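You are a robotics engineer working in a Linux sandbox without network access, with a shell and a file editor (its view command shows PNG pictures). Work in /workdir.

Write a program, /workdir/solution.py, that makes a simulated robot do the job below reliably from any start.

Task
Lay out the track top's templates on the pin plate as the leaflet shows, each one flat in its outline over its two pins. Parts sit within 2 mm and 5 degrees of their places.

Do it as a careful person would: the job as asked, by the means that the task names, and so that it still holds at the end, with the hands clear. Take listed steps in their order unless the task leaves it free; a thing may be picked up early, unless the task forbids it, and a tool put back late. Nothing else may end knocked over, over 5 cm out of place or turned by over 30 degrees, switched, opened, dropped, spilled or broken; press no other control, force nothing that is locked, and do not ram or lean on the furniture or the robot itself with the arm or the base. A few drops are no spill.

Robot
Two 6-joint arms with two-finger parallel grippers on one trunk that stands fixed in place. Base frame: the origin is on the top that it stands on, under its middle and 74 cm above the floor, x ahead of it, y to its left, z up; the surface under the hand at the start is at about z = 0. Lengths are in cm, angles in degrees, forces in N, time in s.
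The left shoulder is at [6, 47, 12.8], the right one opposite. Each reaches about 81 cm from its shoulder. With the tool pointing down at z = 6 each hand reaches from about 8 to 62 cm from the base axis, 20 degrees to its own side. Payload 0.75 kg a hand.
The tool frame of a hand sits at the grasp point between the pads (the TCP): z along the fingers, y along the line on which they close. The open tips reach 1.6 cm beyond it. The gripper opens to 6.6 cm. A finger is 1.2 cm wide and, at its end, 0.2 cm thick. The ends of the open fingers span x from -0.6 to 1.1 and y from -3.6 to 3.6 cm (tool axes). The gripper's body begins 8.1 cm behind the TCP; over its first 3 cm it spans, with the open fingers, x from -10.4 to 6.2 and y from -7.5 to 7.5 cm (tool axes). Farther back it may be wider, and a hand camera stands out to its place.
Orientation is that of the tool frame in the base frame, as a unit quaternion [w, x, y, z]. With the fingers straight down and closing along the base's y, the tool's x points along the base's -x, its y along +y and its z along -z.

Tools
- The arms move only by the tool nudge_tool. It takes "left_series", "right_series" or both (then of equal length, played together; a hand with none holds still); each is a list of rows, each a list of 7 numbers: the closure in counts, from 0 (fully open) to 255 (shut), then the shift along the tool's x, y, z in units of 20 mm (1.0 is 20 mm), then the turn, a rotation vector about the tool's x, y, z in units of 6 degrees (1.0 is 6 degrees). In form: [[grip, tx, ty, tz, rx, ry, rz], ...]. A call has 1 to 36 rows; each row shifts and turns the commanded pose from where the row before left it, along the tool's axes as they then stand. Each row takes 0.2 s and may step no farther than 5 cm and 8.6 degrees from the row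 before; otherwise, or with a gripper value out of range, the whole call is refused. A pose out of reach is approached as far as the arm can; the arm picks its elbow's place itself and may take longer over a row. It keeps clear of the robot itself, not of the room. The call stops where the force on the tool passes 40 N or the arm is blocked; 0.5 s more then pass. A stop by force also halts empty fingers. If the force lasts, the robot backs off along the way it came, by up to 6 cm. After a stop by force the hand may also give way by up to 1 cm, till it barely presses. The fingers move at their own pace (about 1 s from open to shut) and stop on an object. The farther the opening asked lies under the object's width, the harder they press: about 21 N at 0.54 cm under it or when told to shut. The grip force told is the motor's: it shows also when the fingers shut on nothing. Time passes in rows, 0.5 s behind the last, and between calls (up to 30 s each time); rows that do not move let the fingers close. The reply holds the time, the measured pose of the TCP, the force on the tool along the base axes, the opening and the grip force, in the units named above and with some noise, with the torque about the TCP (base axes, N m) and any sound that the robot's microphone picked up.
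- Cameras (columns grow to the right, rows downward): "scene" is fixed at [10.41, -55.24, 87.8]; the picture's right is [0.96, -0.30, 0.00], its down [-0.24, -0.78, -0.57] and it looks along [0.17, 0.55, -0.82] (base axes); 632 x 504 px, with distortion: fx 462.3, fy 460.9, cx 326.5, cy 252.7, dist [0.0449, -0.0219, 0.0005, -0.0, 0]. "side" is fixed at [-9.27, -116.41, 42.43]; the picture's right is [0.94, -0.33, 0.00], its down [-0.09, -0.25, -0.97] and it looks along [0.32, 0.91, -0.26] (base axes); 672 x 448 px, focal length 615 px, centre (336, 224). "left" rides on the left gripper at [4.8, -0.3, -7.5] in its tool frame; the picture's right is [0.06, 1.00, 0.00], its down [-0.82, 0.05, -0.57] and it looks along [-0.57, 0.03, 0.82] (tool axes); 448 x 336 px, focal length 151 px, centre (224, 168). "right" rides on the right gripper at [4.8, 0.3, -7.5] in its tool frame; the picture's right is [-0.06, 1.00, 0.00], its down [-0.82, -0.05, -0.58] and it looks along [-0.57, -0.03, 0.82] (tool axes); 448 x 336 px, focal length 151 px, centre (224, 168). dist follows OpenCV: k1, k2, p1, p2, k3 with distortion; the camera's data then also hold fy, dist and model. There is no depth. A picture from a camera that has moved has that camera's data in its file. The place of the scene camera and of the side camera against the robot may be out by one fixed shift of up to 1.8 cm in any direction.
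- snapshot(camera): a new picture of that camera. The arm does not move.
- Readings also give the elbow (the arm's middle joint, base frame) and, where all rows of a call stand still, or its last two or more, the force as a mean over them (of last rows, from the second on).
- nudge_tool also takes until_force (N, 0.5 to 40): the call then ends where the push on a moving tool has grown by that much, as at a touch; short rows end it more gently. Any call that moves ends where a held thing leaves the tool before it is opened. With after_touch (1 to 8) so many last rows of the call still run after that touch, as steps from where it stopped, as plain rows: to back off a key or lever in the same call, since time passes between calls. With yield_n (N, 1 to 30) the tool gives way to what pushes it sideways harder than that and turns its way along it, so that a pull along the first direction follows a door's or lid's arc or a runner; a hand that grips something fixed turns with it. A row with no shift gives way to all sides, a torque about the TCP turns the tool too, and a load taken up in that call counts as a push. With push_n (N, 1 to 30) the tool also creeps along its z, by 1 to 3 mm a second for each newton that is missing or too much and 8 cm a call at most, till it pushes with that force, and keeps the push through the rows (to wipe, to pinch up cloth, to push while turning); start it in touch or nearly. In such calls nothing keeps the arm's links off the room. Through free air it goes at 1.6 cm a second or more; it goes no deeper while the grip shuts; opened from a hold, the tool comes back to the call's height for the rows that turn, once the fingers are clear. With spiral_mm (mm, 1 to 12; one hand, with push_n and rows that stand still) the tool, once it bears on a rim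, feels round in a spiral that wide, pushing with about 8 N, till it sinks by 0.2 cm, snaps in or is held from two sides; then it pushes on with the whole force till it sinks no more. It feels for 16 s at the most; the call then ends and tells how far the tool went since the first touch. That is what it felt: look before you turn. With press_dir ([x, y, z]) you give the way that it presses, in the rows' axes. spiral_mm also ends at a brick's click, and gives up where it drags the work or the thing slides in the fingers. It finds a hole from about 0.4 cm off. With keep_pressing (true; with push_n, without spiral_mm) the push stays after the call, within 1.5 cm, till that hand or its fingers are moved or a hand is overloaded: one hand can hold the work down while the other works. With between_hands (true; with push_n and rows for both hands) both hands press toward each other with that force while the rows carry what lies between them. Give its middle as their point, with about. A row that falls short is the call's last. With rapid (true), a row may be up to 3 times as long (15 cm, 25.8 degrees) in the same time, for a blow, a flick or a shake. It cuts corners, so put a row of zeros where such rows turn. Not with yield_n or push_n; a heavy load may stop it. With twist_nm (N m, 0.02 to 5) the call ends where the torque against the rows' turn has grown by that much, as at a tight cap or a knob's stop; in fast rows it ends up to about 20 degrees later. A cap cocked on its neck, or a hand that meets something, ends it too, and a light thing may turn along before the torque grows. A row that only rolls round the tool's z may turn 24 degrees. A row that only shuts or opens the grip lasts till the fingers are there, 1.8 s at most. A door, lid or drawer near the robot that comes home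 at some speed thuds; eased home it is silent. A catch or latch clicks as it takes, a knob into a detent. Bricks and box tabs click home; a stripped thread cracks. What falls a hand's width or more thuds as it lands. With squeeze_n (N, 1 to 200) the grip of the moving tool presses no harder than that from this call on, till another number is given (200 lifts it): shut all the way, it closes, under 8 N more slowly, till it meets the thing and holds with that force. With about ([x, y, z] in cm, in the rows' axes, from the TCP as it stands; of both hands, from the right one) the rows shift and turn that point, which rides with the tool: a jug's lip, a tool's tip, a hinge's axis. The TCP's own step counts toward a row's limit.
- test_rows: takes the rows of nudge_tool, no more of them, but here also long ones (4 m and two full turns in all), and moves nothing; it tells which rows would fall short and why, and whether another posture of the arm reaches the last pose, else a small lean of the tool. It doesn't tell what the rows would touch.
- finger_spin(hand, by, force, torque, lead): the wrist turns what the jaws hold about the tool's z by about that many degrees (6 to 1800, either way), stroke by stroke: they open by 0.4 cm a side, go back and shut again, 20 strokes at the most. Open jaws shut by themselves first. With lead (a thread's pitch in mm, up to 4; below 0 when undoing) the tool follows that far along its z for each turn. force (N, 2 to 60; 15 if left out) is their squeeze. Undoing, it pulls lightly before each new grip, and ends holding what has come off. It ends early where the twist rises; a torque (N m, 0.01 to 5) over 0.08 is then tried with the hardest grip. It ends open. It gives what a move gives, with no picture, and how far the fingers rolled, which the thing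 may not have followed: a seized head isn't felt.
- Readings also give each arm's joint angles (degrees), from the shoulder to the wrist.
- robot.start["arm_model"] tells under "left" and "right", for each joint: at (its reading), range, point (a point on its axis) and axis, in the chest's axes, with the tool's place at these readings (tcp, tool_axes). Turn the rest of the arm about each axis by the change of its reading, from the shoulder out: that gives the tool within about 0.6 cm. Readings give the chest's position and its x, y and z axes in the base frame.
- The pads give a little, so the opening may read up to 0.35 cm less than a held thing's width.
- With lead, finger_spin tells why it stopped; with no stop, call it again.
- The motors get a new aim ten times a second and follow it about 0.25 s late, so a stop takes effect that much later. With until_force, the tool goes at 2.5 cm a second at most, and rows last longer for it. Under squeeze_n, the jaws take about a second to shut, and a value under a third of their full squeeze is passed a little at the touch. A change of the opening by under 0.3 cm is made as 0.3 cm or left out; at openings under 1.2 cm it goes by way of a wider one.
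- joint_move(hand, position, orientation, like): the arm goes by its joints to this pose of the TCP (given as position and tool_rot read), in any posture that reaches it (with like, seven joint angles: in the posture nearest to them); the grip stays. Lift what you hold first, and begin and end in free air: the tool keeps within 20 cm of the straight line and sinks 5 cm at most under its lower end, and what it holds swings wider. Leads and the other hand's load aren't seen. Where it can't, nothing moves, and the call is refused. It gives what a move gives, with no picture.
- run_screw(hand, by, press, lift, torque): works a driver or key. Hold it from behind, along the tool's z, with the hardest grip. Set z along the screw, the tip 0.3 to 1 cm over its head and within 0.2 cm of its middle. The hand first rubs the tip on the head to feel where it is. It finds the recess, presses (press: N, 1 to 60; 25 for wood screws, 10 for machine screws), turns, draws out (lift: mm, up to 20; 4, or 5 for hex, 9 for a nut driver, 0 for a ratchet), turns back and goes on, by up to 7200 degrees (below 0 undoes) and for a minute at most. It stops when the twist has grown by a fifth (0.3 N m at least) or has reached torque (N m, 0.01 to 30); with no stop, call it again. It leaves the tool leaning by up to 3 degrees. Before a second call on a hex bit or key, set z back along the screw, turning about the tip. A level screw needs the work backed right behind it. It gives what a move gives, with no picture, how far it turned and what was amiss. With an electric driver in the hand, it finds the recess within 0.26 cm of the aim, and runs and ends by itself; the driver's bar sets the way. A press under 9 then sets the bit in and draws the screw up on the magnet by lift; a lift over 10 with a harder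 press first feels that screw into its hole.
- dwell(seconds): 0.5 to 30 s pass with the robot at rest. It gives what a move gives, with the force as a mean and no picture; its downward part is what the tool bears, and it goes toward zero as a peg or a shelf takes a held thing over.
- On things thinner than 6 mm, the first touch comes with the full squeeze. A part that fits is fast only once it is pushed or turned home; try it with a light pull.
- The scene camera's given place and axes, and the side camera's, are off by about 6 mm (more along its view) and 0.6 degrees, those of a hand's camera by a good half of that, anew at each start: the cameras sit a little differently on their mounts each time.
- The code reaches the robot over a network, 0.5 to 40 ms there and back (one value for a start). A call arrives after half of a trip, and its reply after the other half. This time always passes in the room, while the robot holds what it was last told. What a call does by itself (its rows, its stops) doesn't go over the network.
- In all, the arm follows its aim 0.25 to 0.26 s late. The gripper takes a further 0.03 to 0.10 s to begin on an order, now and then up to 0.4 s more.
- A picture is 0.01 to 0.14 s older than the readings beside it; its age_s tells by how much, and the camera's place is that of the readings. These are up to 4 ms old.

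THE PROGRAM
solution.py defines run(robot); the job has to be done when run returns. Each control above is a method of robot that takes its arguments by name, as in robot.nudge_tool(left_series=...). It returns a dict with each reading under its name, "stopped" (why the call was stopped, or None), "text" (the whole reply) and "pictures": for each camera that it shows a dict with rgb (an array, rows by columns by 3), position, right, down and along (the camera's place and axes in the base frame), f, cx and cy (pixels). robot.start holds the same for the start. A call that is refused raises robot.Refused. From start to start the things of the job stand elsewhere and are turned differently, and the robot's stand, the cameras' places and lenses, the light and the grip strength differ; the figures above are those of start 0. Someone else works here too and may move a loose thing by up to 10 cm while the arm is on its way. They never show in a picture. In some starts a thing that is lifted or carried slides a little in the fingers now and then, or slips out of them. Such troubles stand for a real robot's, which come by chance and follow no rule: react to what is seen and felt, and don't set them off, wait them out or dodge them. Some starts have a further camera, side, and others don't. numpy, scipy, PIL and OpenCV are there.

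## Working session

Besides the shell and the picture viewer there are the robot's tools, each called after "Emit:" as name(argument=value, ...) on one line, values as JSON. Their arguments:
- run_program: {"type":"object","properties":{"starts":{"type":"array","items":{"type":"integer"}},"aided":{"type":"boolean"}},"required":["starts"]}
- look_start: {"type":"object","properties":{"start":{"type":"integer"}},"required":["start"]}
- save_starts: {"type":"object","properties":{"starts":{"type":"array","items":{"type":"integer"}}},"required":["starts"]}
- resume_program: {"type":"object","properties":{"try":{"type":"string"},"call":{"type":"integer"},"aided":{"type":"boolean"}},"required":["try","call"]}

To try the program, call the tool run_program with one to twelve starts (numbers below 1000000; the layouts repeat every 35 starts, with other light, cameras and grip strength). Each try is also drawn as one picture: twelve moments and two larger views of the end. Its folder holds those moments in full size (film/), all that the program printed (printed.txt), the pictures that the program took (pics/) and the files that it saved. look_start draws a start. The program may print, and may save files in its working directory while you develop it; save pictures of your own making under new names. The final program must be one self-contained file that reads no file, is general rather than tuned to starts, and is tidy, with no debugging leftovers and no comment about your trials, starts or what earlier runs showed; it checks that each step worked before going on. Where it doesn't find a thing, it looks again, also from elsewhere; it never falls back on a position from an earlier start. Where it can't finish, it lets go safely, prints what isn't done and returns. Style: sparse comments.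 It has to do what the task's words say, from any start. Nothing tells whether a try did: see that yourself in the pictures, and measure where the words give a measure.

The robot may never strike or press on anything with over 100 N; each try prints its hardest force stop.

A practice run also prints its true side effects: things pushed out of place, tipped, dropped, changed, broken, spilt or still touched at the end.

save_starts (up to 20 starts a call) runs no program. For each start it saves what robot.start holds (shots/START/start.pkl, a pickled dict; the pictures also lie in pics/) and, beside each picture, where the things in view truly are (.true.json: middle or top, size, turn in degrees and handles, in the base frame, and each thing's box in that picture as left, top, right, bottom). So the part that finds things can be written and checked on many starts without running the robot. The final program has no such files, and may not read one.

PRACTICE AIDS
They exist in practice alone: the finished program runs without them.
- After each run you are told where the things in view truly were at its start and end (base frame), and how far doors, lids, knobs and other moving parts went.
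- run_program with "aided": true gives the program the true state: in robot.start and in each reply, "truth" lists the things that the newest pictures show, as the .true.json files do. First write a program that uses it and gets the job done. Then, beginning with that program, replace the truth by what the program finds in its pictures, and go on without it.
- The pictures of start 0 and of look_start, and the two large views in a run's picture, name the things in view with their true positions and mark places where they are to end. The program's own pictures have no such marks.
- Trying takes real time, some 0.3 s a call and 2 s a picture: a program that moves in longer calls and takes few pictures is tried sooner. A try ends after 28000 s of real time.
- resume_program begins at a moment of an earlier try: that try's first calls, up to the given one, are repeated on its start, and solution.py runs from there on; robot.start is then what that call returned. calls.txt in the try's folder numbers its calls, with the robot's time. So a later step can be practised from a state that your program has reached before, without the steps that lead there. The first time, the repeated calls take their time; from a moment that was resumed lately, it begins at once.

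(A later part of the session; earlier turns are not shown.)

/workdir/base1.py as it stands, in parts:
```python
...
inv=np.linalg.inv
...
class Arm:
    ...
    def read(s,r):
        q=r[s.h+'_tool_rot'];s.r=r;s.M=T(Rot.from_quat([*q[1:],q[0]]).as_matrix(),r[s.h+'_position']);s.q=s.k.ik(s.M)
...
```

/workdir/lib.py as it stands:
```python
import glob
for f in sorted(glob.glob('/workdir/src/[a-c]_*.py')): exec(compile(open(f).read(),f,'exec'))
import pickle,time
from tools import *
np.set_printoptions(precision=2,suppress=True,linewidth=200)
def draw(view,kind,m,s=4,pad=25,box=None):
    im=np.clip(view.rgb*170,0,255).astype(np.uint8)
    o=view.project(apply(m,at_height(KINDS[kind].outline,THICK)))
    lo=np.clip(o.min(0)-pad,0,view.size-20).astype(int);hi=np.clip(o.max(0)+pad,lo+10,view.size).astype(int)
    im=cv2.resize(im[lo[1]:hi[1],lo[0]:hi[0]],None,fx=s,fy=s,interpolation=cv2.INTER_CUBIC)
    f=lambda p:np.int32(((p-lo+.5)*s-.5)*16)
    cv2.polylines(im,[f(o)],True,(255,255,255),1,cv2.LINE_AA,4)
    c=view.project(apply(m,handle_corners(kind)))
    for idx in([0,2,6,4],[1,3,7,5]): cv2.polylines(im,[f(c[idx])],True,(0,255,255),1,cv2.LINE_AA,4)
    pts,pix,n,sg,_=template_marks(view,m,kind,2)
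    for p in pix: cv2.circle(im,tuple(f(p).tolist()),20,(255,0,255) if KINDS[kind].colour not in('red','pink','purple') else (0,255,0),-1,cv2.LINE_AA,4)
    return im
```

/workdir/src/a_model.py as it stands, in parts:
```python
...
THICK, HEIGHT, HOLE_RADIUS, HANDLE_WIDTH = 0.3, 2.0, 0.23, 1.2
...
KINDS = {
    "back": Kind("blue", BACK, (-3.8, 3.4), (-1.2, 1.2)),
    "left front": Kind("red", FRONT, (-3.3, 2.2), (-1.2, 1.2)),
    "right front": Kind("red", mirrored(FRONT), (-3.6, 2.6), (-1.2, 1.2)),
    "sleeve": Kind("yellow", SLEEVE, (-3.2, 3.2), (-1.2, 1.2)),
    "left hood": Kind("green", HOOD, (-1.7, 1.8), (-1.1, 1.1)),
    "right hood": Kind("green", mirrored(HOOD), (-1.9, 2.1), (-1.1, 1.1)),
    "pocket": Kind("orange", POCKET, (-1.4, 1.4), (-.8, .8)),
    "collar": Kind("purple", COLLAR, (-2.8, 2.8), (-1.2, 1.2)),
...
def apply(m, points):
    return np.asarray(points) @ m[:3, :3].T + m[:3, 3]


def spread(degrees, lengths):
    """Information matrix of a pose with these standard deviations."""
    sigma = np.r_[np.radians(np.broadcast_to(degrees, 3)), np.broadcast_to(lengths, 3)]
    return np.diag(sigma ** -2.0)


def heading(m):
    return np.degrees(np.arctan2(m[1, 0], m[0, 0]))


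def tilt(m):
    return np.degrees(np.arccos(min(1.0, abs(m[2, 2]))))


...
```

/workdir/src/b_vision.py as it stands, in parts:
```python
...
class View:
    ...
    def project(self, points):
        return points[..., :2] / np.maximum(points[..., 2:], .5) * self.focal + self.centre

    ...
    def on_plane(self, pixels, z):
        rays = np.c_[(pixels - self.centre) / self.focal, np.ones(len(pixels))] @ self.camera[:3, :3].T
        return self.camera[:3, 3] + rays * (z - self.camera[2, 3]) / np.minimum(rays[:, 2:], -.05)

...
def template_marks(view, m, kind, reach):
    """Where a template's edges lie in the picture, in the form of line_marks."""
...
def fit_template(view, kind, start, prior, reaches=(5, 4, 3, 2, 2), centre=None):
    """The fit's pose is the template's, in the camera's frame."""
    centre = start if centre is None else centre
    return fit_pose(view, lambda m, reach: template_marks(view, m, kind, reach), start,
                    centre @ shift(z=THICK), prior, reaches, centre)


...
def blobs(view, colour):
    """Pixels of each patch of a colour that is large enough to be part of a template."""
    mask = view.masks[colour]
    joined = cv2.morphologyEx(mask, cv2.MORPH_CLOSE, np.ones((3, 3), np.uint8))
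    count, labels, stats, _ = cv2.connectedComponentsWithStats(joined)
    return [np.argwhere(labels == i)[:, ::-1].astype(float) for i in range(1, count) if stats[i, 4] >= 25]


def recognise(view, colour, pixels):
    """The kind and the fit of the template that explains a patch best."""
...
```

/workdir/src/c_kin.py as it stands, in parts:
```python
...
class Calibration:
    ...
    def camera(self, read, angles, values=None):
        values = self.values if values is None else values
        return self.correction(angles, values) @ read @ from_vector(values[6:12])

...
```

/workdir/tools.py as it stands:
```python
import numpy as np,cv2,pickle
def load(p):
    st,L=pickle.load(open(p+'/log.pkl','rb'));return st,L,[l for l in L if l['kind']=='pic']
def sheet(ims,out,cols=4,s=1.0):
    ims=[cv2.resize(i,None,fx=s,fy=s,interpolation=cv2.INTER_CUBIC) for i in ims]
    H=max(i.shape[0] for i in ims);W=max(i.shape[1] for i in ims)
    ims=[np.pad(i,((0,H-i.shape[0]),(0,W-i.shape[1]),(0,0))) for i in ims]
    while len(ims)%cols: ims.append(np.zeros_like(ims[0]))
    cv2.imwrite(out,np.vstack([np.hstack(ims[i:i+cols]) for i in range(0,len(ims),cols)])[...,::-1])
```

```bash
cd /workdir && python3 -c "
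from lib import *
res=pickle.load(open('tv.pkl','rb'))
print(len(res))
for r in res[:3]: print(r[0],r[1],r[2].camera[:3,3],r[3])
import json
print(open('shots/0/pics/'+[f for f in __import__('os').listdir('shots/0/pics') if 'true' in f][0]).read()[:3000])
"; cat geo.py | head -50
```

```text
99
0 back template [-9.86 24.57 18.59] [{'name': 'back template', 'centre': [26.7, 25.2, 1.9], 'size': [7.6, 9.6, 2.0], 'yaw': 99.0, 'tilt': 0, 'foot_top_z': [0.9, 2.9]}, {'name': 'left front template', 'centre': [26.1, -28.5, 1.9], 'size': [4.0, 9.6, 2.0], 'yaw': 93.0, 'tilt': 0, 'foot_top_z': [0.9, 2.9]}, {'name': 'right front template', 'centre': [23.2, 40.5, 1.7], 'size': [4.0, 9.6, 2.0], 'yaw': 31.0, 'tilt': 10, 'foot_top_z': [-0.2, 3.6]}, {'name': 'sleeve template', 'centre': [45.8, 21.6, 1.9], 'size': [6.0, 8.4, 2.0], 'yaw': -72.0, 'tilt': 0, 'foot_top_z': [0.9, 2.9]}, {'name': 'sleeve template', 'centre': [20.7, -37.1, 1.9], 'size': [6.0, 8.4, 2.0], 'yaw': 158.0, 'tilt': 0, 'foot_top_z': [0.9, 2.9]}, {'name': 'left hood template', 'centre': [39.0, -21.8, 1.9], 'size': [4.6, 5.7, 2.0], 'yaw': -80.0, 'tilt': 0, 'foot_top_z': [0.9, 2.9]}, {'name': 'right hood template', 'centre': [38.1, 39.7, 1.9], 'size': [4.6, 5.7, 2.0], 'yaw': 64.0, 'tilt': 16, 'foot_top_z': [0.0, 3.8]}, {'name': 'pocket template', 'centre': [47.1, 35.5, 1.9], 'size': [3.4, 4.0, 2.0], 'yaw': 33.0, 'tilt': 0, 'foot_top_z': [0.9, 2.9]}, {'name': 'pocket template', 'centre': [42.0, -34.3, 1.9], 'size': [3.4, 4.0, 2.0], 'yaw': 162.0, 'tilt': 0, 'foot_top_z': [0.9, 2.9]}, {'name': 'collar template', 'centre': [50.4, -30.0, 1.9], 'size': [2.3, 7.6, 2.0], 'yaw': 85.0, 'tilt': 0, 'foot_top_z': [0.9, 2.9]}, {'name': 'hem band template', 'centre': [47.5, -9.1, 1.9], 'size': [2.2, 11.0, 2.0], 'yaw': 1.0, 'tilt': 0, 'foot_top_z':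 [0.9, 2.9]}, {'name': 'pin plate', 'centre': [31.0, 0.5, 1.9], 'size': [30.4, 20.0, 2.0], 'yaw': -90.0, 'tilt': 0, 'foot_top_z': [0.9, 2.9]}, {'name': 'lay plan board', 'centre': [36.2, 0.5, 0.5], 'size': [78.0, 32.0, 0.9], 'yaw': -90.0, 'tilt': 0, 'foot_top_z': [0.0, 0.9]}, {'name': 'ribbon reel', 'centre': [36.7, -71.0, 1.0], 'size': [5.4, 5.4, 1.9], 'yaw': -75.0, 'tilt': 0, 'foot_top_z': [0.0, 1.9]}, {'name': 'lay plan leaflet', 'centre': [63.9, 0.7, 13.3], 'size': [42.0, 19.3, 26.5], 'yaw': -91.0, 'tilt': 0, 'foot_top_z': [0.0, 26.5]}]
0 back template [-8.14 24.95 17.61] [{'name': 'back template', 'centre': [26.7, 25.2, 1.9], 'size': [7.6, 9.6, 2.0], 'yaw': 99.0, 'tilt': 0, 'foot_top_z': [0.9, 2.9]}, {'name': 'left front template', 'centre': [26.1, -28.5, 1.9], 'size': [4.0, 9.6, 2.0], 'yaw': 93.0, 'tilt': 0, 'foot_top_z': [0.9, 2.9]}, {'name': 'right front template', 'centre': [23.2, 40.5, 1.7], 'size': [4.0, 9.6, 2.0], 'yaw': 31.0, 'tilt': 10, 'foot_top_z': [-0.2, 3.6]}, {'name': 'sleeve template', 'centre': [45.8, 21.6, 1.9], 'size': [6.0, 8.4, 2.0], 'yaw': -72.0, 'tilt': 0, 'foot_top_z': [0.9, 2.9]}, {'name': 'sleeve template', 'centre': [20.7, -37.1, 1.9], 'size': [6.0, 8.4, 2.0], 'yaw': 158.0, 'tilt': 0, 'foot_top_z': [0.9, 2.9]}, {'name': 'left hood template', 'centre': [39.0, -21.8, 1.9], 'size': [4.6, 5.7, 2.0], 'yaw': -80.0, 'tilt': 0, 'foot_top_z': [0.9, 2.9]}, {'name': 'right hood template', 'centre': [38.1, 39.7, 1.9], 'size': [4.6, 5.7, 2.0], 'yaw': 64.0, 'tilt': 16, 'foot_top_z': [0.0, 3.8]}, {'name': 'pocket template', 'centre': [47.1, 35.5, 1.9], 'size': [3.4, 4.0, 2.0], 'yaw': 33.0, 'tilt': 0, 'foot_top_z': [0.9, 2.9]}, {'name': 'pocket template', 'centre': [42.0, -34.3, 1.9], 'size': [3.4, 4.0, 2.0], 'yaw': 162.0, 'tilt': 0, 'foot_top_z': [0.9, 2.9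]}, {'name': 'collar template', 'centre': [50.4, -30.0, 1.9], 'size': [2.3, 7.6, 2.0], 'yaw': 85.0, 'tilt': 0, 'foot_top_z': [0.9, 2.9]}, {'name': 'hem band template', 'centre': [47.5, -9.1, 1.9], 'size': [2.2, 11.0, 2.0], 'yaw': 1.0, 'tilt': 0, 'foot_top_z': [0.9, 2.9]}, {'name': 'pin plate', 'centre': [31.0, 0.5, 1.9], 'size': [30.4, 20.0, 2.0], 'yaw': -90.0, 'tilt': 0, 'foot_top_z': [0.9, 2.9]}, {'name': 'lay plan board', 'centre': [36.2, 0.5, 0.5], 'size': [78.0, 32.0, 0.9], 'yaw': -90.0, 'tilt': 0, 'foot_top_z': [0.0, 0.9]}, {'name': 'ribbon reel', 'centre': [36.7, -71.0, 1.0], 'size': [5.4, 5.4, 1.9], 'yaw': -75.0, 'tilt': 0, 'foot_top_z': [0.0, 1.9]}, {'name': 'lay plan leaflet', 'centre': [63.9, 0.7, 13.3], 'size': [42.0, 19.3, 26.5], 'yaw': -91.0, 'tilt': 0, 'foot_top_z': [0.0, 26.5]}]
0 back template [-10.68  24.75  14.74] [{'name': 'back template', 'centre': [26.7, 25.2, 1.9], 'size': [7.6, 9.6, 2.0], 'yaw': 99.0, 'tilt': 0, 'foot_top_z': [0.9, 2.9]}, {'name': 'left front template', 'centre': [26.1, -28.5, 1.9], 'size': [4.0, 9.6, 2.0], 'yaw': 93.0, 'tilt': 0, 'foot_top_z': [0.9, 2.9]}, {'name': 'right front template', 'centre': [23.2, 40.5, 1.7], 'size': [4.0, 9.6, 2.0], 'yaw': 31.0, 'tilt': 10, 'foot_top_z': [-0.2, 3.6]}, {'name': 'sleeve template', 'centre': [45.8, 21.6, 1.9], 'size': [6.0, 8.4, 2.0], 'yaw': -72.0, 'tilt': 0, 'foot_top_z': [0.9, 2.9]}, {'name': 'sleeve template', 'centre': [20.7, -37.1, 1.9], 'size': [6.0, 8.4, 2.0], 'yaw': 158.0, 'tilt': 0, 'foot_top_z': [0.9, 2.9]}, {'name': 'left hood template', 'centre': [39.0, -21.8, 1.9], 'size': [4.6, 5.7, 2.0], 'yaw': -80.0, 'tilt': 0, 'foot_top_z': [0.9, 2.9]}, {'name': 'right hood template', 'centre': [38.1, 39.7, 1.9], 'size': [4.6, 5.7, 2.0], 'yaw': 64.0, 'tilt': 16, 'foot_top_z': [0.0, 3.8]}, {'name':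 'pocket template', 'centre': [47.1, 35.5, 1.9], 'size': [3.4, 4.0, 2.0], 'yaw': 33.0, 'tilt': 0, 'foot_top_z': [0.9, 2.9]}, {'name': 'pocket template', 'centre': [42.0, -34.3, 1.9], 'size': [3.4, 4.0, 2.0], 'yaw': 162.0, 'tilt': 0, 'foot_top_z': [0.9, 2.9]}, {'name': 'collar template', 'centre': [50.4, -30.0, 1.9], 'size': [2.3, 7.6, 2.0], 'yaw': 85.0, 'tilt': 0, 'foot_top_z': [0.9, 2.9]}, {'name': 'hem band template', 'centre': [47.5, -9.1, 1.9], 'size': [2.2, 11.0, 2.0], 'yaw': 1.0, 'tilt': 0, 'foot_top_z': [0.9, 2.9]}, {'name': 'pin plate', 'centre': [31.0, 0.5, 1.9], 'size': [30.4, 20.0, 2.0], 'yaw': -90.0, 'tilt': 0, 'foot_top_z': [0.9, 2.9]}, {'name': 'lay plan board', 'centre': [36.2, 0.5, 0.5], 'size': [78.0, 32.0, 0.9], 'yaw': -90.0, 'tilt': 0, 'foot_top_z': [0.0, 0.9]}, {'name': 'ribbon reel', 'centre': [36.7, -71.0, 1.0], 'size': [5.4, 5.4, 1.9], 'yaw': -75.0, 'tilt': 0, 'foot_top_z': [0.0, 1.9]}]
{"time_s": 0.0, "things": [{"name": "back template", "centre": [26.7, 25.2, 1.9], "size": [7.6, 9.6, 2.0], "yaw": 99.0, "tilt": 0, "foot_top_z": [0.9, 2.9], "box": [298, 225, 310, 234]}, {"name": "left front template", "centre": [26.1, -28.5, 1.9], "size": [4.0, 9.6, 2.0], "yaw": 93.0, "tilt": 0, "foot_top_z": [0.9, 2.9], "box": [336, 302, 396, 322]}, {"name": "right front template", "centre": [23.2, 40.5, 1.7], "size": [4.0, 9.6, 2.0], "yaw": 31.0, "tilt": 10, "foot_top_z": [-0.2, 3.6], "box": [244, 211, 264, 219]}, {"name": "sleeve template", "centre": [45.8, 21.6, 1.9], "size": [6.0, 8.4, 2.0], "yaw": -72.0, "tilt": 0, "foot_top_z": [0.9, 2.9], "box": [346, 219, 380, 232]}, {"name": "sleeve template", "centre": [20.7, -37.1, 1.9], "size": [6.0, 8.4, 2.0], "yaw": 158.0, "tilt": 0, "foot_top_z": [0.9, 2.9], "box": [331, 327, 372, 355]}, {"name": "left hood template",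 "centre": [39.0, -21.8, 1.9], "size": [4.6, 5.7, 2.0], "yaw": -80.0, "tilt": 0, "foot_top_z": [0.9, 2.9], "box": [398, 279, 433, 297]}, {"name": "right hood template", "centre": [38.1, 39.7, 1.9], "size": [4.6, 5.7, 2.0], "yaw": 64.0, "tilt": 16, "foot_top_z": [0.0, 3.8], "box": [303, 206, 324, 215]}, {"name": "pocket template", "centre": [47.1, 35.5, 1.9], "size": [3.4, 4.0, 2.0], "yaw": 33.0, "tilt": 0, "foot_top_z": [0.9, 2.9], "box": [340, 206, 358, 216]}, {"name": "pocket template", "centre": [42.0, -34.3, 1.9], "size": [3.4, 4.0, 2.0], "yaw": 162.0, "tilt": 0, "foot_top_z": [0.9, 2.9], "box": [456, 302, 481, 320]}, {"name": "collar template", "centre": [50.4, -30.0, 1.9], "size": [2.3, 7.6, 2.0], "yaw": 85.0, "tilt": 0, "foot_top_z": [0.9, 2.9], "box": [477, 287, 520, 303]}, {"name": "hem band template", "centre": [47.5, -9.1, 1.9], "size": [2.2, 11.0, 2.0], "yaw": 1.0, "tilt": 0, "foot_top_z": [0.9, 2.9], "box": [410, 253, 445, 273]}, {"name": "pin plate", "centre": [31.0, 0.5, 1.9], "size": [30.4, 20.0, 2.0], "yaw": -90.0, "tilt": 0, "foot_top_z": [0.9, 2.9], "box": [294, 231, 410, 289]}, {"name": "lay plan board", "centre": [36.2, 0.5, 0.5], "size": [78.0, 32.0, 0.9], "yaw": -90.0, "tilt": 0, "foot_top_z": [0.0, 0.9], "box": [248, 209, 536, 349]}, {"name": "lay plan leaflet", "centre": [63.9, 0.7, 13.3], "size": [42.0, 19.3, 26.5], "yaw": -91.0, "tilt": 0, "foot_top_z": [0.0, 26.5], "box": [396, 120, 568, 282]}]}
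import numpy as np,cv2,pickle
from scipy.spatial.transform import Rotation as Rot
from scipy.ndimage import map_coordinates
def rv(v): return cv2.Rodrigues(np.asarray(v,float))[0]
def lg(R): return Rot.from_matrix(R).as_rotvec()
def T(R,p):
    M=np.eye(4);M[:3,:3]=R;M[:3,3]=p;return M
def camT(pic):
    R=np.array([pic['right'],pic['down'],pic['along']]).T
    u,_,v=np.linalg.svd(R);return T(u@v,pic['position'])
F=151.4;C=np.array([223.5,167.5])
def proj(X): return X[...,:2]/np.maximum(X[...,2:],.5)*F+C
def app(M,X): return X@M[:3,:3].T+M[:3,3]
def samp(im,uv): return cv2.remap(im,uv[...,0].astype(np.float32),uv[...,1].astype(np.float32),cv2.INTER_LINEAR,borderMode=cv2.BORDER_REPLICATE)
raw={
'hem':[(345,116),(791,116),(791,204),(345,204)],
'collar':[(115,364),(115,314),(150,284),(210,270),(330,270),(390,284),(424,314),(424,364)],
'pocketA':[(489,384),(489,256),(516,224),(598,224),(626,256),(626,384)],
'pocketB':[(651,384),(651,256),(678,224),(760,224),(788,256),(788,384)],
'hoodA':[(818,375),(818,153),(890,146),(985,167),(1003,250),(1000,312),(975,354),(925,373)],
'hoodB':[(1199,375),(1199,153),(1127,146),(1032,167),(1014,250),(1017,312),(1042,354),(1092,373)],
'sleeveA':[(147,764),(91,492),(150,460),(185,433),(213,426),(242,433),(275,460),(331,492),(281,764)],
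'sleeveB':[(358,427),(306,698),(362,731),(396,757),(426,764),(456,757),(490,731),(546,696),(494,427)],
'frontA':[(558,402),(558,650),(582,680),(590,765),(660,785),(675,750),(718,728),(718,402)],
'back':[(731,402),(731,650),(755,680),(763,765),(830,785),(850,765),(915,765),(935,785),(1000,765),(1008,680),(1034,650),(1034,402)],
'frontB':[(1206,402),(1206,650),(1182,680),(1174,765),(1104,785),(1089,750),(1046,728),(1046,402)]}
POLY={k:np.array([(r/40-11,c/40-16) for c,r in v]) for k,v in raw.items()}
def samples(polys,step=.35,margin=.12):
    P=[];D=[];I=[]
    for k,p in polys.items():
        for i in range(len(p)):
            a,b=p[i],p[(i+1)%len(p)];L=np.linalg.norm(b-a);n=max(1,int((L-2*margin)/step))
            for t in (margin+(np.arange(n)+.5)/n*(L-2*margin))/L:
                P.append([*(a+t*(b-a)),0]);D.append([*(b-a)/L,0]);I.append((k,i,t))
    return np.array(P),np.array(D),I
def ridge(rgb):
    g=np.log(rgb.astype(np.float32).mean(2)+8)
    cl=cv2.morphologyEx(g,cv2.MORPH_CLOSE,np.ones((5,5),np.uint8))
    r=cl-g
    mx=rgb.max(2).astype(np.float32);sat=(mx-rgb.min(2))/(mx+8)
    bright=np.percentile(g,85)
    ok=(cl>bright-.6)&(cv2.blur(sat,(3,3))<.36)
    ok=cv2.erode(ok.astype(np.uint8),np.ones((3,3),np.uint8))>0
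    return r*ok,ok
def measure(r,M,P,D,rng):
    X=app(M,P);uv=proj(X);t=proj(X+.01*D@M[:3,:3].T)-uv;t/=np.linalg.norm(t,axis=1)[:,None]+1e-12
    n=np.c_[-t[:,1],t[:,0]]
    vis=(X[:,2]>2)&(uv[:,0]>3)&(uv[:,0]<444)&(uv[:,1]>3)&(uv[:,1]<332)
    s=np.arange(-rng-1,rng+1.01,.5)
    pr=sum(samp(r,uv[:,None]+n[:,None]*s[None,:,None]+k*t[:,None]) for k in(-1,0,1))/3
```

View /workdir/start0/pics/000_scene.png

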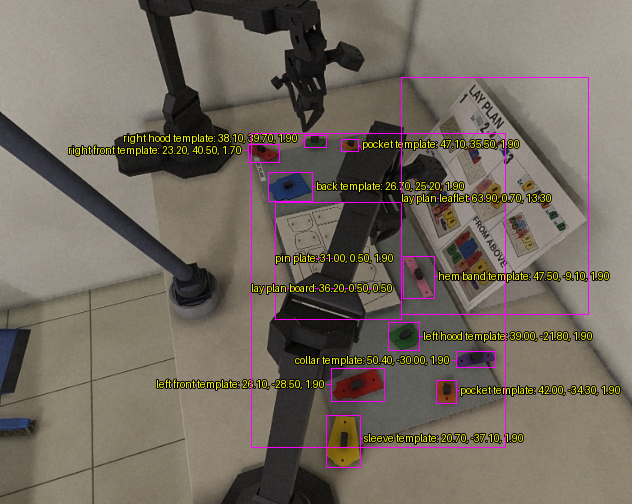

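```bash
cd /workdir && cat > t2.py <<'EOF'
from lib import *
res=pickle.load(open('tv.pkl','rb'))
ims=[];out=[]
for s,tag,v,truth in res:
    for colour in COLOURS:
        for px in blobs(v,colour):
            mid=v.on_plane(px.mean(0)[None],1.2)[0]
            if norm(mid[:2]-v.camera[:2,3])>22 or len(px)<120: continue
            t=time.time();R=recognise(v,colour,px);dt=time.time()-t
            sc,k,f=R[0];W=v.camera@f.pose
            T=[t for t in truth if 'template' in t['name']]
            c=apply(W,[0,0,1])+[31,.5,0]
            b=min(T,key=lambda t:norm(np.array(t['centre'])-c))
            e=c-b['centre']
            other=[r[0] for r in R[1:] if r[1]!=k or abs((heading(v.camera@r[2].pose)-heading(W)+180)%360-180)>20]
            print(s,k.ljust(11),b['name'][:-9].ljust(11),len(px),'sc %.2f sh %.2f next %.2f'%(sc,f.share,max(other+[0])),f.inliers,e,'yaw %.1f'%((heading(W)-b['yaw']+180)%360-180),'tilt %.1f/%d'%(tilt(W),b['tilt']),'%.2f'%dt)
            if b['name']==tag: out.append((s,k,v,f,b))
pickle.dump(out,open('tf.pkl','wb'))
sheet([draw(v,k,f.pose,3,12) for s,k,v,f,b in out[:33:2]],'v/a.png',5)
EOF
python3 t2.py > t2.txt; wc t2.txt; head -70 t2.txt
```

```text
  345  7057 36219 t2.txt
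0 left front  right front 2461 sc 0.73 sh 0.86 next 0.47 101 [-0.05 -0.16  0.29] yaw 90.9 tilt 10.1/10 0.13
0 back        back        4970 sc 0.90 sh 0.96 next 0.40 164 [-0.   -0.01  0.12] yaw 90.6 tilt 0.2/0 0.09
0 left front  right front 2759 sc 0.76 sh 0.90 next 0.50 104 [-0.04 -0.17  0.3 ] yaw 90.9 tilt 10.2/10 0.14
0 back        back        5701 sc 0.88 sh 0.94 next 0.39 160 [-0.    0.    0.09] yaw 90.6 tilt 0.3/0 0.09
0 left front  right front 3315 sc 0.69 sh 0.81 next 0.49 89 [-0.08 -0.27  0.38] yaw 90.4 tilt 10.3/10 0.10
0 back        back        6497 sc 0.91 sh 0.96 next 0.42 162 [ 0.01 -0.    0.11] yaw 90.6 tilt 0.2/0 0.09
0 left front  right front 2318 sc 0.83 sh 0.92 next 0.57 134 [-0.   -0.12  0.14] yaw 91.5 tilt 8.8/10 0.10
0 left hood   right hood  426 sc 0.71 sh 0.89 next 0.69 73 [ 0.08 -0.02  0.1 ] yaw 93.1 tilt 15.1/16 0.15
0 back        back        2424 sc 0.55 sh 0.71 next 0.26 74 [ 0.04 -0.19  0.06] yaw 90.5 tilt 0.1/0 0.09
0 left front  right front 2740 sc 0.80 sh 0.88 next 0.56 127 [ 0.05 -0.1   0.12] yaw 91.2 tilt 9.7/10 0.10
0 left hood   right hood  595 sc 0.74 sh 0.89 next 0.63 71 [ 0.14 -0.04  0.1 ] yaw 93.2 tilt 14.9/16 0.15
0 back        back        2489 sc 0.51 sh 0.66 next 0.23 61 [0.03 0.06 0.35] yaw 90.5 tilt 0.8/0 0.09
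0 left front  right front 2959 sc 0.80 sh 0.90 next 0.52 127 [ 0.01 -0.11  0.17] yaw 91.6 tilt 8.8/10 0.10
0 left hood   right hood  495 sc 0.72 sh 0.87 next 0.63 68 [ 0.07 -0.02  0.11] yaw 92.6 tilt 15.2/16 0.15
0 back        back        2307 sc 0.55 sh 0.62 next 0.26 51 [-0.    0.11  0.3 ] yaw 90.5 tilt 0.6/0 0.09
0 back        back        147 sc 0.55 sh 0.62 next 0.26 51 [-0.    0.11  0.3 ] yaw 90.5 tilt 0.6/0 0.09
0 pocket      pocket      657 sc 0.74 sh 0.96 next 0.62 68 [ 0.11  0.08 -0.11] yaw 90.5 tilt 2.5/0 0.07
0 sleeve      sleeve      2677 sc 0.82 sh 0.92 next 0.27 130 [ 0.01 -0.06  0.21] yaw 89.7 tilt 0.5/0 0.05
0 left hood   right hood  1948 sc 0.66 sh 0.82 next 0.49 63 [0.08 0.05 0.05] yaw 91.3 tilt 16.0/16 0.15
0 pocket      pocket      672 sc 0.47 sh 0.78 next 0.36 52 [ 0.07 -0.06  0.1 ] yaw 91.7 tilt 1.4/0 0.07
0 sleeve      sleeve      3222 sc 0.82 sh 0.91 next 0.23 129 [ 0.02 -0.07  0.21] yaw 89.7 tilt 0.7/0 0.05
0 right hood  right hood  1924 sc 0.53 sh 0.62 next 0.41 42 [-0.06 -0.03  0.05] yaw -85.2 tilt 13.8/16 0.15
0 pocket      pocket      509 sc 0.49 sh 0.72 next 0.42 36 [-0.01 -0.21  0.1 ] yaw 89.7 tilt 4.7/0 0.08
0 sleeve      sleeve      3958 sc 0.78 sh 0.89 next 0.24 127 [ 0.01 -0.04  0.2 ] yaw 89.8 tilt 0.4/0 0.06
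0 left hood   right hood  672 sc 0.86 sh 1.00 next 0.80 14 [0.72 1.01 0.02] yaw -147.3 tilt 3.7/16 0.17
0 pocket      pocket      394 sc 0.75 sh 1.00 next 0.60 67 [ 0.12 -0.14  0.06] yaw 90.4 tilt 4.2/0 0.10
0 sleeve      sleeve      403 sc 0.55 sh 0.63 next 0.39 37 [ 0.15 -0.21 -0.01] yaw 89.8 tilt 2.7/0 0.08
0 left hood   right hood  1425 sc 0.85 sh 0.95 next 0.69 105 [ 0.1  -0.04  0.03] yaw 91.5 tilt 16.0/16 0.13
0 back        back        4402 sc 0.96 sh 1.00 next 0.67 53 [ 0.02 -0.31 -0.04] yaw 90.4 tilt 0.8/0 0.10
0 pocket      pocket      474 sc 0.74 sh 0.96 next 0.56 66 [ 0.12 -0.12  0.1 ] yaw 90.3 tilt 2.9/0 0.07
0 sleeve      sleeve      218 sc 0.40 sh 0.56 next 0.24 43 [ 0.08 -0.09  0.19] yaw 90.0 tilt 2.6/0 0.08
0 left hood   right hood  1629 sc 0.85 sh 0.94 next 0.65 103 [ 0.1  -0.03  0.06] yaw 91.6 tilt 16.6/16 0.16
0 back        back        5031 sc 0.95 sh 1.00 next 0.60 65 [-0.01 -0.45 -0.17] yaw 90.8 tilt 1.3/0 0.10
0 pocket      pocket      469 sc 0.74 sh 0.98 next 0.59 63 [ 0.16 -0.11  0.08] yaw 90.9 tilt 2.8/0 0.07
0 left hood   right hood  1811 sc 0.77 sh 0.88 next 0.63 93 [ 0.11 -0.03  0.12] yaw 91.9 tilt 15.3/16 0.13
0 back        back        4695 sc 0.72 sh 0.74 next 0.59 29 [ 0.06 -0.31  0.08] yaw 90.8 tilt 2.7/0 0.08
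0 pocket      pocket      591 sc 0.77 sh 0.98 next 0.57 86 [ 0.03 -0.11  0.03] yaw 90.8 tilt 5.5/0 0.07
0 sleeve      sleeve      1889 sc 0.70 sh 0.91 next 0.31 96 [ 0.14 -0.51 -0.28] yaw 90.0 tilt 2.6/0 0.07
0 left hood   right hood  2153 sc 0.84 sh 0.92 next 0.58 101 [ 0.08 -0.06  0.1 ] yaw 91.5 tilt 15.8/16 0.15
0 pocket      pocket      750 sc 0.79 sh 0.97 next 0.61 86 [ 0.02 -0.08  0.12] yaw 90.3 tilt 2.8/0 0.08
0 sleeve      sleeve      1911 sc 0.71 sh 0.88 next 0.38 75 [0.03 0.05 0.42] yaw 89.5 tilt 0.1/0 0.07
0 left hood   right hood  2318 sc 0.78 sh 0.86 next 0.63 96 [ 0.09 -0.03  0.14] yaw 91.5 tilt 15.8/16 0.14
0 pocket      pocket      772 sc 0.72 sh 0.94 next 0.56 68 [ 0.02 -0.05  0.17] yaw 90.3 tilt 1.5/0 0.07
0 sleeve      sleeve      1930 sc 0.47 sh 0.56 next 0.37 40 [0.01 0.07 0.35] yaw 89.7 tilt 0.3/0 0.07
0 left hood   right hood  3297 sc 0.73 sh 0.80 next 0.47 90 [ 0.07 -0.02  0.11] yaw 91.5 tilt 15.4/16 0.16
0 right front left front  2287 sc 0.89 sh 0.96 next 0.54 139 [ 0.03 -0.01 -0.01] yaw 90.1 tilt 0.9/0 0.15
0 sleeve      sleeve      4211 sc 0.80 sh 0.91 next 0.23 129 [0.03 0.01 0.13] yaw 89.5 tilt 0.0/0 0.05
0 left hood   left hood   581 sc 0.77 sh 0.88 next 0.76 74 [ 0.17  0.13 -0.02] yaw -90.5 tilt 1.8/0 0.15
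0 right front left front  2674 sc 0.89 sh 0.95 next 0.55 138 [ 0.02  0.02 -0.01] yaw 90.0 tilt 0.8/0 0.17
0 pocket      pocket      332 sc 0.66 sh 0.92 next 0.55 68 [ 0.08 -0.01  0.06] yaw 89.6 tilt 0.4/0 0.07
0 sleeve      sleeve      4570 sc 0.81 sh 0.92 next 0.26 130 [0.03 0.03 0.09] yaw 89.4 tilt 0.2/0 0.06
0 right hood  left hood   736 sc 0.76 sh 0.87 next 0.74 71 [ 0.05  0.14 -0.07] yaw 90.0 tilt 1.0/0 0.17
0 right front left front  2904 sc 0.87 sh 0.95 next 0.52 138 [ 0.02 -0.01  0.03] yaw 90.0 tilt 0.7/0 0.18
0 sleeve      sleeve      5829 sc 0.73 sh 0.84 next 0.23 119 [0.   0.01 0.14] yaw 89.5 tilt 0.2/0 0.06
0 left hood   left hood   661 sc 0.76 sh 0.87 next 0.73 69 [0.13 0.1  0.06] yaw -90.7 tilt 0.9/0 0.17
0 right front left front  292 sc 0.52 sh 0.59 next 0.35 52 [ 0.03 -0.02 -0.01] yaw 89.2 tilt 2.3/0 0.16
0 right front left front  284 sc 0.52 sh 0.59 next 0.41 52 [ 0.03 -0.02 -0.02] yaw 89.1 tilt 2.4/0 0.17
0 sleeve      sleeve      2649 sc 0.84 sh 0.94 next 0.27 133 [ 0.01 -0.01  0.04] yaw 89.8 tilt 1.5/0 0.07
0 right front left front  251 sc 0.62 sh 0.73 next 0.43 41 [ 2.95  0.13 -0.35] yaw -80.9 tilt 29.1/0 0.16
0 sleeve      sleeve      3145 sc 0.81 sh 0.90 next 0.23 128 [ 0.03 -0.03  0.07] yaw 89.6 tilt 1.0/0 0.05
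0 right front left front  269 sc 0.54 sh 0.67 next 0.53 37 [2.55 0.08 0.06] yaw -81.6 tilt 18.7/0 0.17
0 sleeve      sleeve      3407 sc 0.77 sh 0.87 next 0.26 121 [ 0.03 -0.    0.09] yaw 89.7 tilt 1.0/0 0.05
0 right front left front  2333 sc 0.98 sh 1.00 next 0.82 47 [ 0.01 -0.02  0.02] yaw 90.1 tilt 0.2/0 0.10
0 pocket      pocket      198 sc 0.59 sh 0.73 next 0.44 27 [-0.07 -0.15 -0.02] yaw 94.0 tilt 7.2/0 0.07
0 right hood  left hood   1434 sc 0.79 sh 0.88 next 0.75 99 [-0.05  0.1  -0.02] yaw 89.9 tilt 0.7/0 0.15
0 collar      collar      333 sc 0.73 sh 0.94 next 0.49 78 [ 0.31 -0.2  -0.25] yaw -90.0 tilt 2.0/0 0.06
0 right front left front  2511 sc 0.97 sh 1.00 next 0.68 48 [ 0.   -0.01  0.02] yaw 89.8 tilt 0.5/0 0.11
0 right hood  left hood   1740 sc 0.83 sh 0.90 next 0.72 103 [-0.05  0.1  -0.  ] yaw 90.0 tilt 0.5/0 0.15
0 collar      collar      457 sc 0.74 sh 0.95 next 0.49 75 [ 0.26 -0.18 -0.2 ] yaw -90.0 tilt 1.2/0 0.08
0 right front left front  3740 sc 0.96 sh 1.00 next 0.81 45 [-0.01 -0.03  0.04] yaw 89.8 tilt 0.7/0 0.12
```

View /workdir/v/a.png

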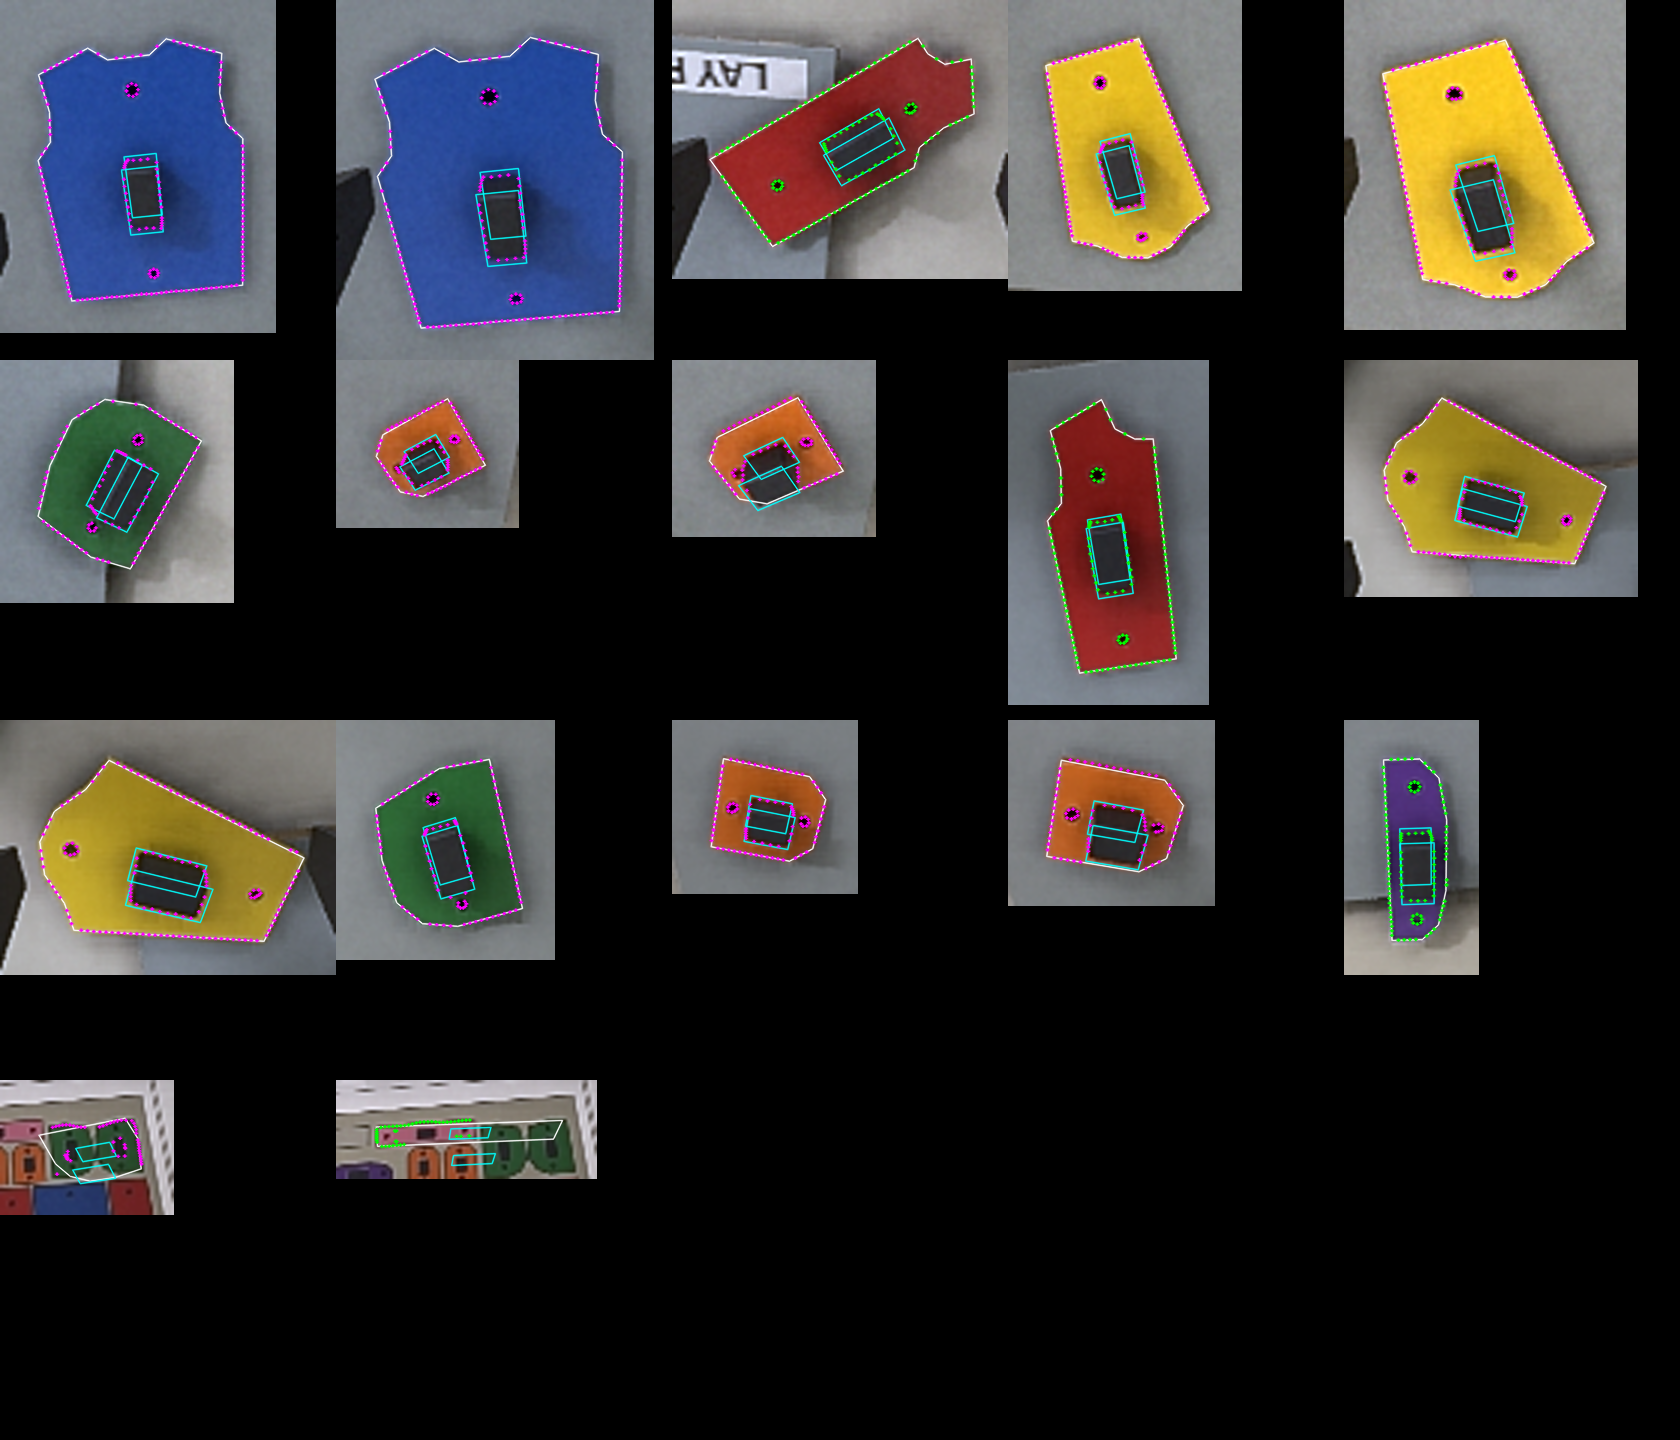

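```bash
cd /workdir && cat > t3.py <<'EOF'
from lib import *
out=pickle.load(open('tf.pkl','rb'))
ims=[]
seen={}
for s,k,v,f,b in out:
    if f.share<.8 or f.inliers<60: continue
    eye=inv(f.pose)[:3,3]
    ob=norm(eye[:2])/eye[2]
    if k not in seen or norm(eye)-4*ob<seen[k][0]: seen[k]=(norm(eye)-4*ob,v,f)
for k,(ob,v,f) in seen.items():
    c=v.project(apply(f.pose,[0,0,1.]))
    x,y=c.astype(int);im=np.clip(v.rgb**.7*210,0,255).astype(np.uint8)
    im=np.pad(im,((40,40),(40,40),(0,0)))[y+8:y+72,x+8:x+72]
    print(k,inv(f.pose)[:3,3])
    ims.append(im)
sheet(ims,'v/a.png',3,7)
EOF
python3 t3.py
```

```text
back [ 4.43  5.   13.25]
left front [-6.18  1.45 13.6 ]
sleeve [-6.03  2.09 12.98]
left hood [ 6.38  2.03 13.04]
pocket [ -3.17 -12.54   9.69]
right front [-1.05 -7.13 13.15]
right hood [ 6.66  3.23 12.85]
collar [-9.7   4.64 12.43]
hem band [-5.56 -7.5  13.28]
```

View /workdir/v/a.png

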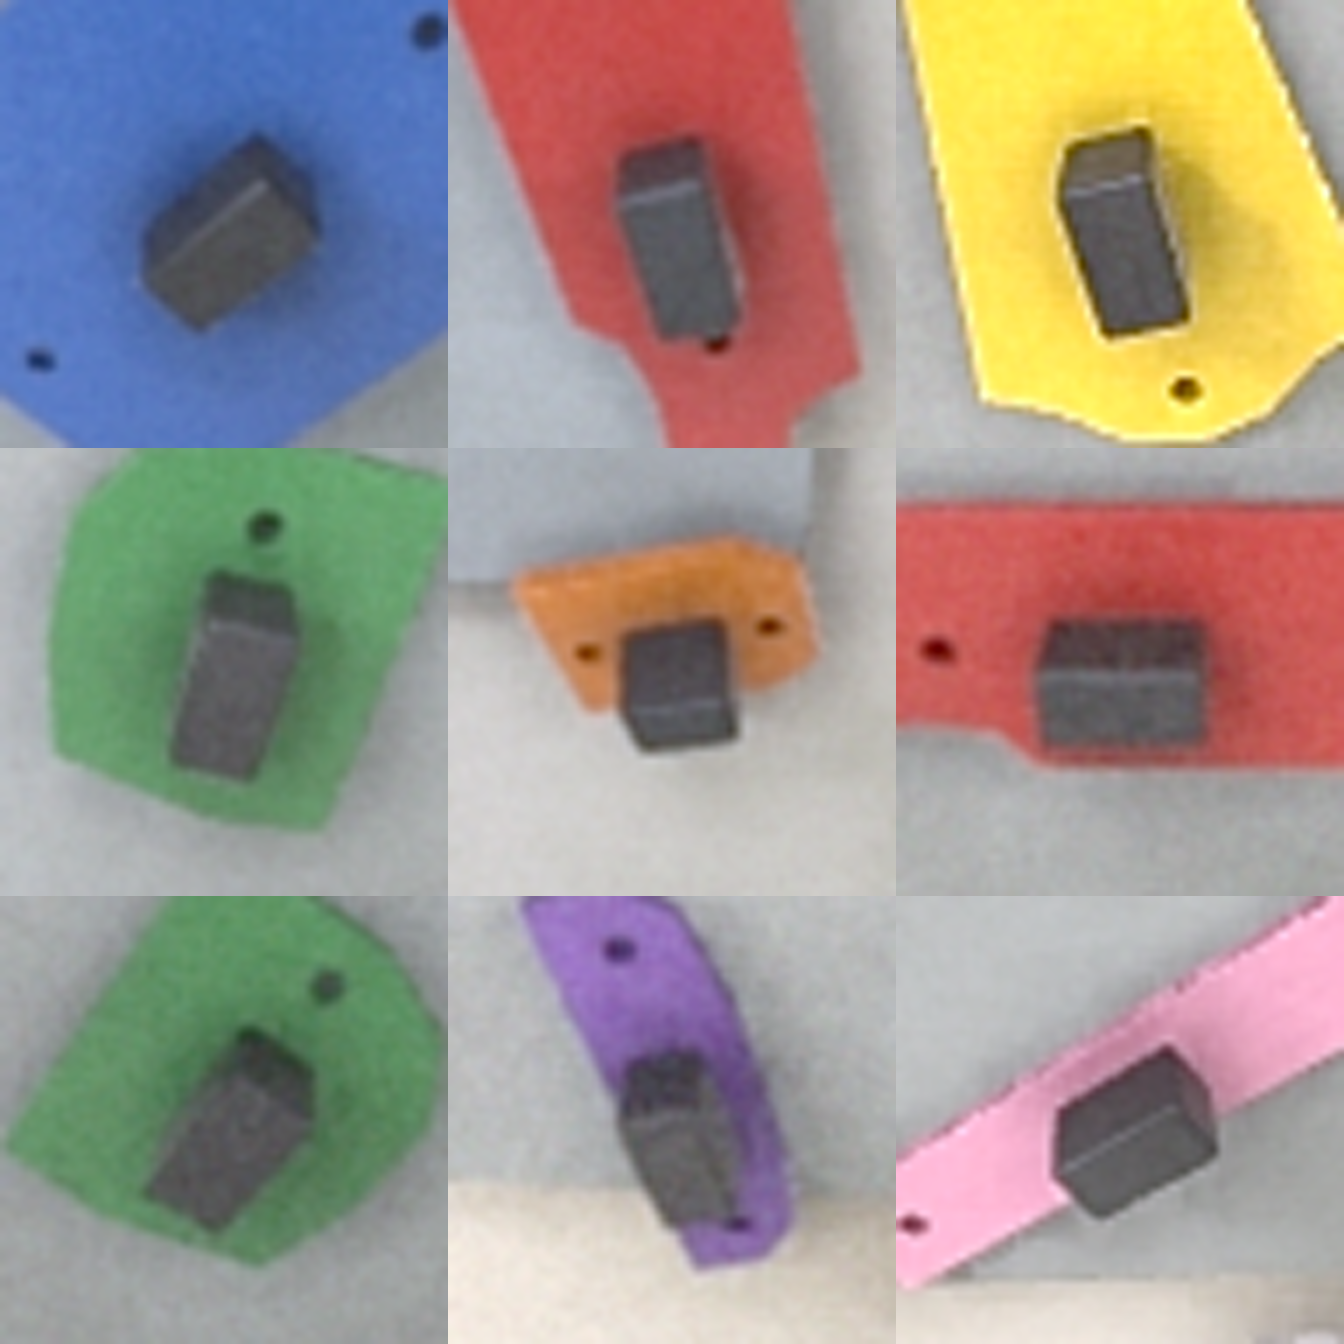

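```bash
cd /workdir && sed -i 's/^THICK, HEIGHT, HOLE_RADIUS, HANDLE_WIDTH = .*/THICK, HEIGHT, HOLE_RADIUS, HANDLE_WIDTH = 0.4, 2.0, 0.21, 1.0/; s/(-1\.2, 1\.2)),/(-1, 1)),/; s/(-1\.1, 1\.1)),/(-1, 1)),/; s/(-\.8, \.8)),/(-.7, .7)),/' src/a_model.py && python3 - <<'EOF'
import re
p='/workdir/src/a_model.py';s=open(p).read()
s=s.replace('left front','@@').replace('right front','left front').replace('@@','right front')
s=s.replace('left hood','@@').replace('right hood','left hood').replace('@@','right hood')
open(p,'w').write(s)
EOF
python3 t2.py > t2.txt; cat > t4.py <<'EOF'
from lib import *
from collections import defaultdict
out=pickle.load(open('tf.pkl','rb'))
R=defaultdict(list);Z=defaultdict(list)
for s,k,v,f,b in out:
    if f.share<.8 or f.inliers<50 or b['name']!=k+' template': continue
    f=fit_template(v,k,f.pose,spread(20,3),(2,2,2))
    m=f.pose
    pts,pix,n,sg,_=template_marks(v,m,k,2.5)
    seen=apply(m,pts);err=np.sum((pix-v.project(seen))*n,1)
    W=v.camera@m
    if b['tilt']==0: Z[k].append(apply(W,[0,0,1])+[31,.5,0]-b['centre'])
    eye=inv(m)[:3,3]
    for p,e,s_,z in zip(pts,err,sg,seen[:,2]):
        hd=[np.hypot(p[0]-x,p[1]) for x in KINDS[k].holes]
        cm=e*z/151.4
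        if min(hd)<.3: key='hole'
        elif s_==.7:
            key='h '+('top ' if p[2]>1.99 else 'bot ' if p[2]<THICK+.01 else 'vert ')+('+y' if p[1]>.499 else '-y' if p[1]<-.499 else '+x' if p[0]>0 else '-x')
            if 'vert' in key: key='h vert'
        else: key='rim top' if p[2]==THICK else 'rim side'
        R[k,key].append(cm)
for k in KINDS:
    print(k,len(Z[k]),np.mean(Z[k],0) if Z[k] else '',np.std(Z[k],0) if Z[k] else '')
    print('   ',' | '.join('%s %.3f(%d)'%(key[1],np.median(R[key]),len(R[key])) for key in sorted(R) if key[0]==k))
EOF
python3 t4.py
```

```text
back 9 [-0.01 -0.01 -0.03] [0.01 0.   0.03]
    h bot +x -0.033(18) | h bot +y -0.031(18) | h bot -y -0.076(18) | h top +y -0.074(36) | h top -x -0.038(18) | h top -y -0.099(36) | h vert -0.069(72) | hole 0.006(144) | rim side -0.003(171) | rim top -0.000(915)
right front 3 [-0.02 -0.02 -0.11] [0.01 0.01 0.  ]
    h bot +x -0.080(6) | h bot +y -0.052(36) | h bot -x -0.039(6) | h bot -y -0.150(12) | h top +x -0.069(12) | h top +y -0.055(18) | h top -x -0.092(12) | h top -y -0.063(42) | h vert -0.087(64) | hole 0.018(141) | rim side 0.001(147) | rim top -0.001(721)
left front 9 [-0.   -0.01 -0.1 ] [0.04 0.03 0.04]
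    h bot +x -0.041(12) | h bot +y -0.103(18) | h bot -x -0.071(2) | h bot -y -0.051(30) | h top +x -0.064(6) | h top +y -0.050(36) | h top -x -0.078(16) | h top -y -0.062(24) | h vert -0.079(72) | hole 0.012(144) | rim side -0.004(181) | rim top 0.000(686)
sleeve 15 [ 0.   -0.01  0.03] [0.03 0.04 0.05]
    h bot +x -0.066(12) | h bot +y -0.026(36) | h bot -x -0.045(18) | h bot -y -0.078(72) | h top +x -0.046(24) | h top +y -0.055(72) | h top -x -0.057(18) | h top -y -0.040(36) | h vert -0.064(144) | hole 0.039(288) | rim side -0.001(410) | rim top 0.000(1272)
right hood 6 [-0.    0.02 -0.13] [0.1  0.08 0.06]
    h bot +x -0.132(12) | h bot +y -0.053(36) | h bot -x 0.048(6) | h bot -y -0.085(18) | h top +x -0.177(6) | h top +y -0.086(18) | h top -x -0.011(12) | h top -y -0.072(36) | h vert -0.081(72) | hole 0.031(103) | rim side 0.001(167) | rim top -0.000(452)
left hood 9 [-0.04  0.03 -0.13] [0.03 0.08 0.11]
    h bot +x -0.114(6) | h bot +y -0.106(54) | h bot -x 0.057(12) | h top +x -0.141(11) | h top -x 0.024(6) | h top -y -0.063(54) | h vert -0.074(72) | hole 0.040(111) | rim side 0.000(207) | rim top 0.000(423)
pocket 15 [-0.02 -0.01 -0.  ] [0.06 0.05 0.1 ]
    h bot +x -0.051(12) | h bot +y 0.013(18) | h bot -x -0.051(18) | h bot -y -0.030(36) | h top +x -0.059(18) | h top +y -0.035(21) | h top -x -0.058(17) | h top -y -0.052(9) | h vert -0.060(137) | hole 0.028(248) | rim side -0.004(373) | rim top 0.000(524)
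collar 9 [ 0.09 -0.01 -0.26] [0.04 0.05 0.26]
    h bot +x 0.001(6) | h bot +y -0.046(18) | h bot -x 0.012(12) | h bot -y -0.048(30) | h top +x -0.080(11) | h top +y -0.039(18) | h top -x -0.101(5) | h top -y -0.062(6) | h vert -0.065(67) | hole -0.001(133) | rim side -0.015(258) | rim top -0.001(311)
hem band 8 [-0.11 -0.06 -0.04] [0.16 0.14 0.26]
    h bot +x -0.036(4) | h bot +y 0.018(30) | h bot -x -0.010(6) | h bot -y 0.024(18) | h top +x -0.053(6) | h top -x -0.035(7) | h vert -0.026(54) | hole 0.015(111) | rim side 0.009(382) | rim top 0.001(387)
```

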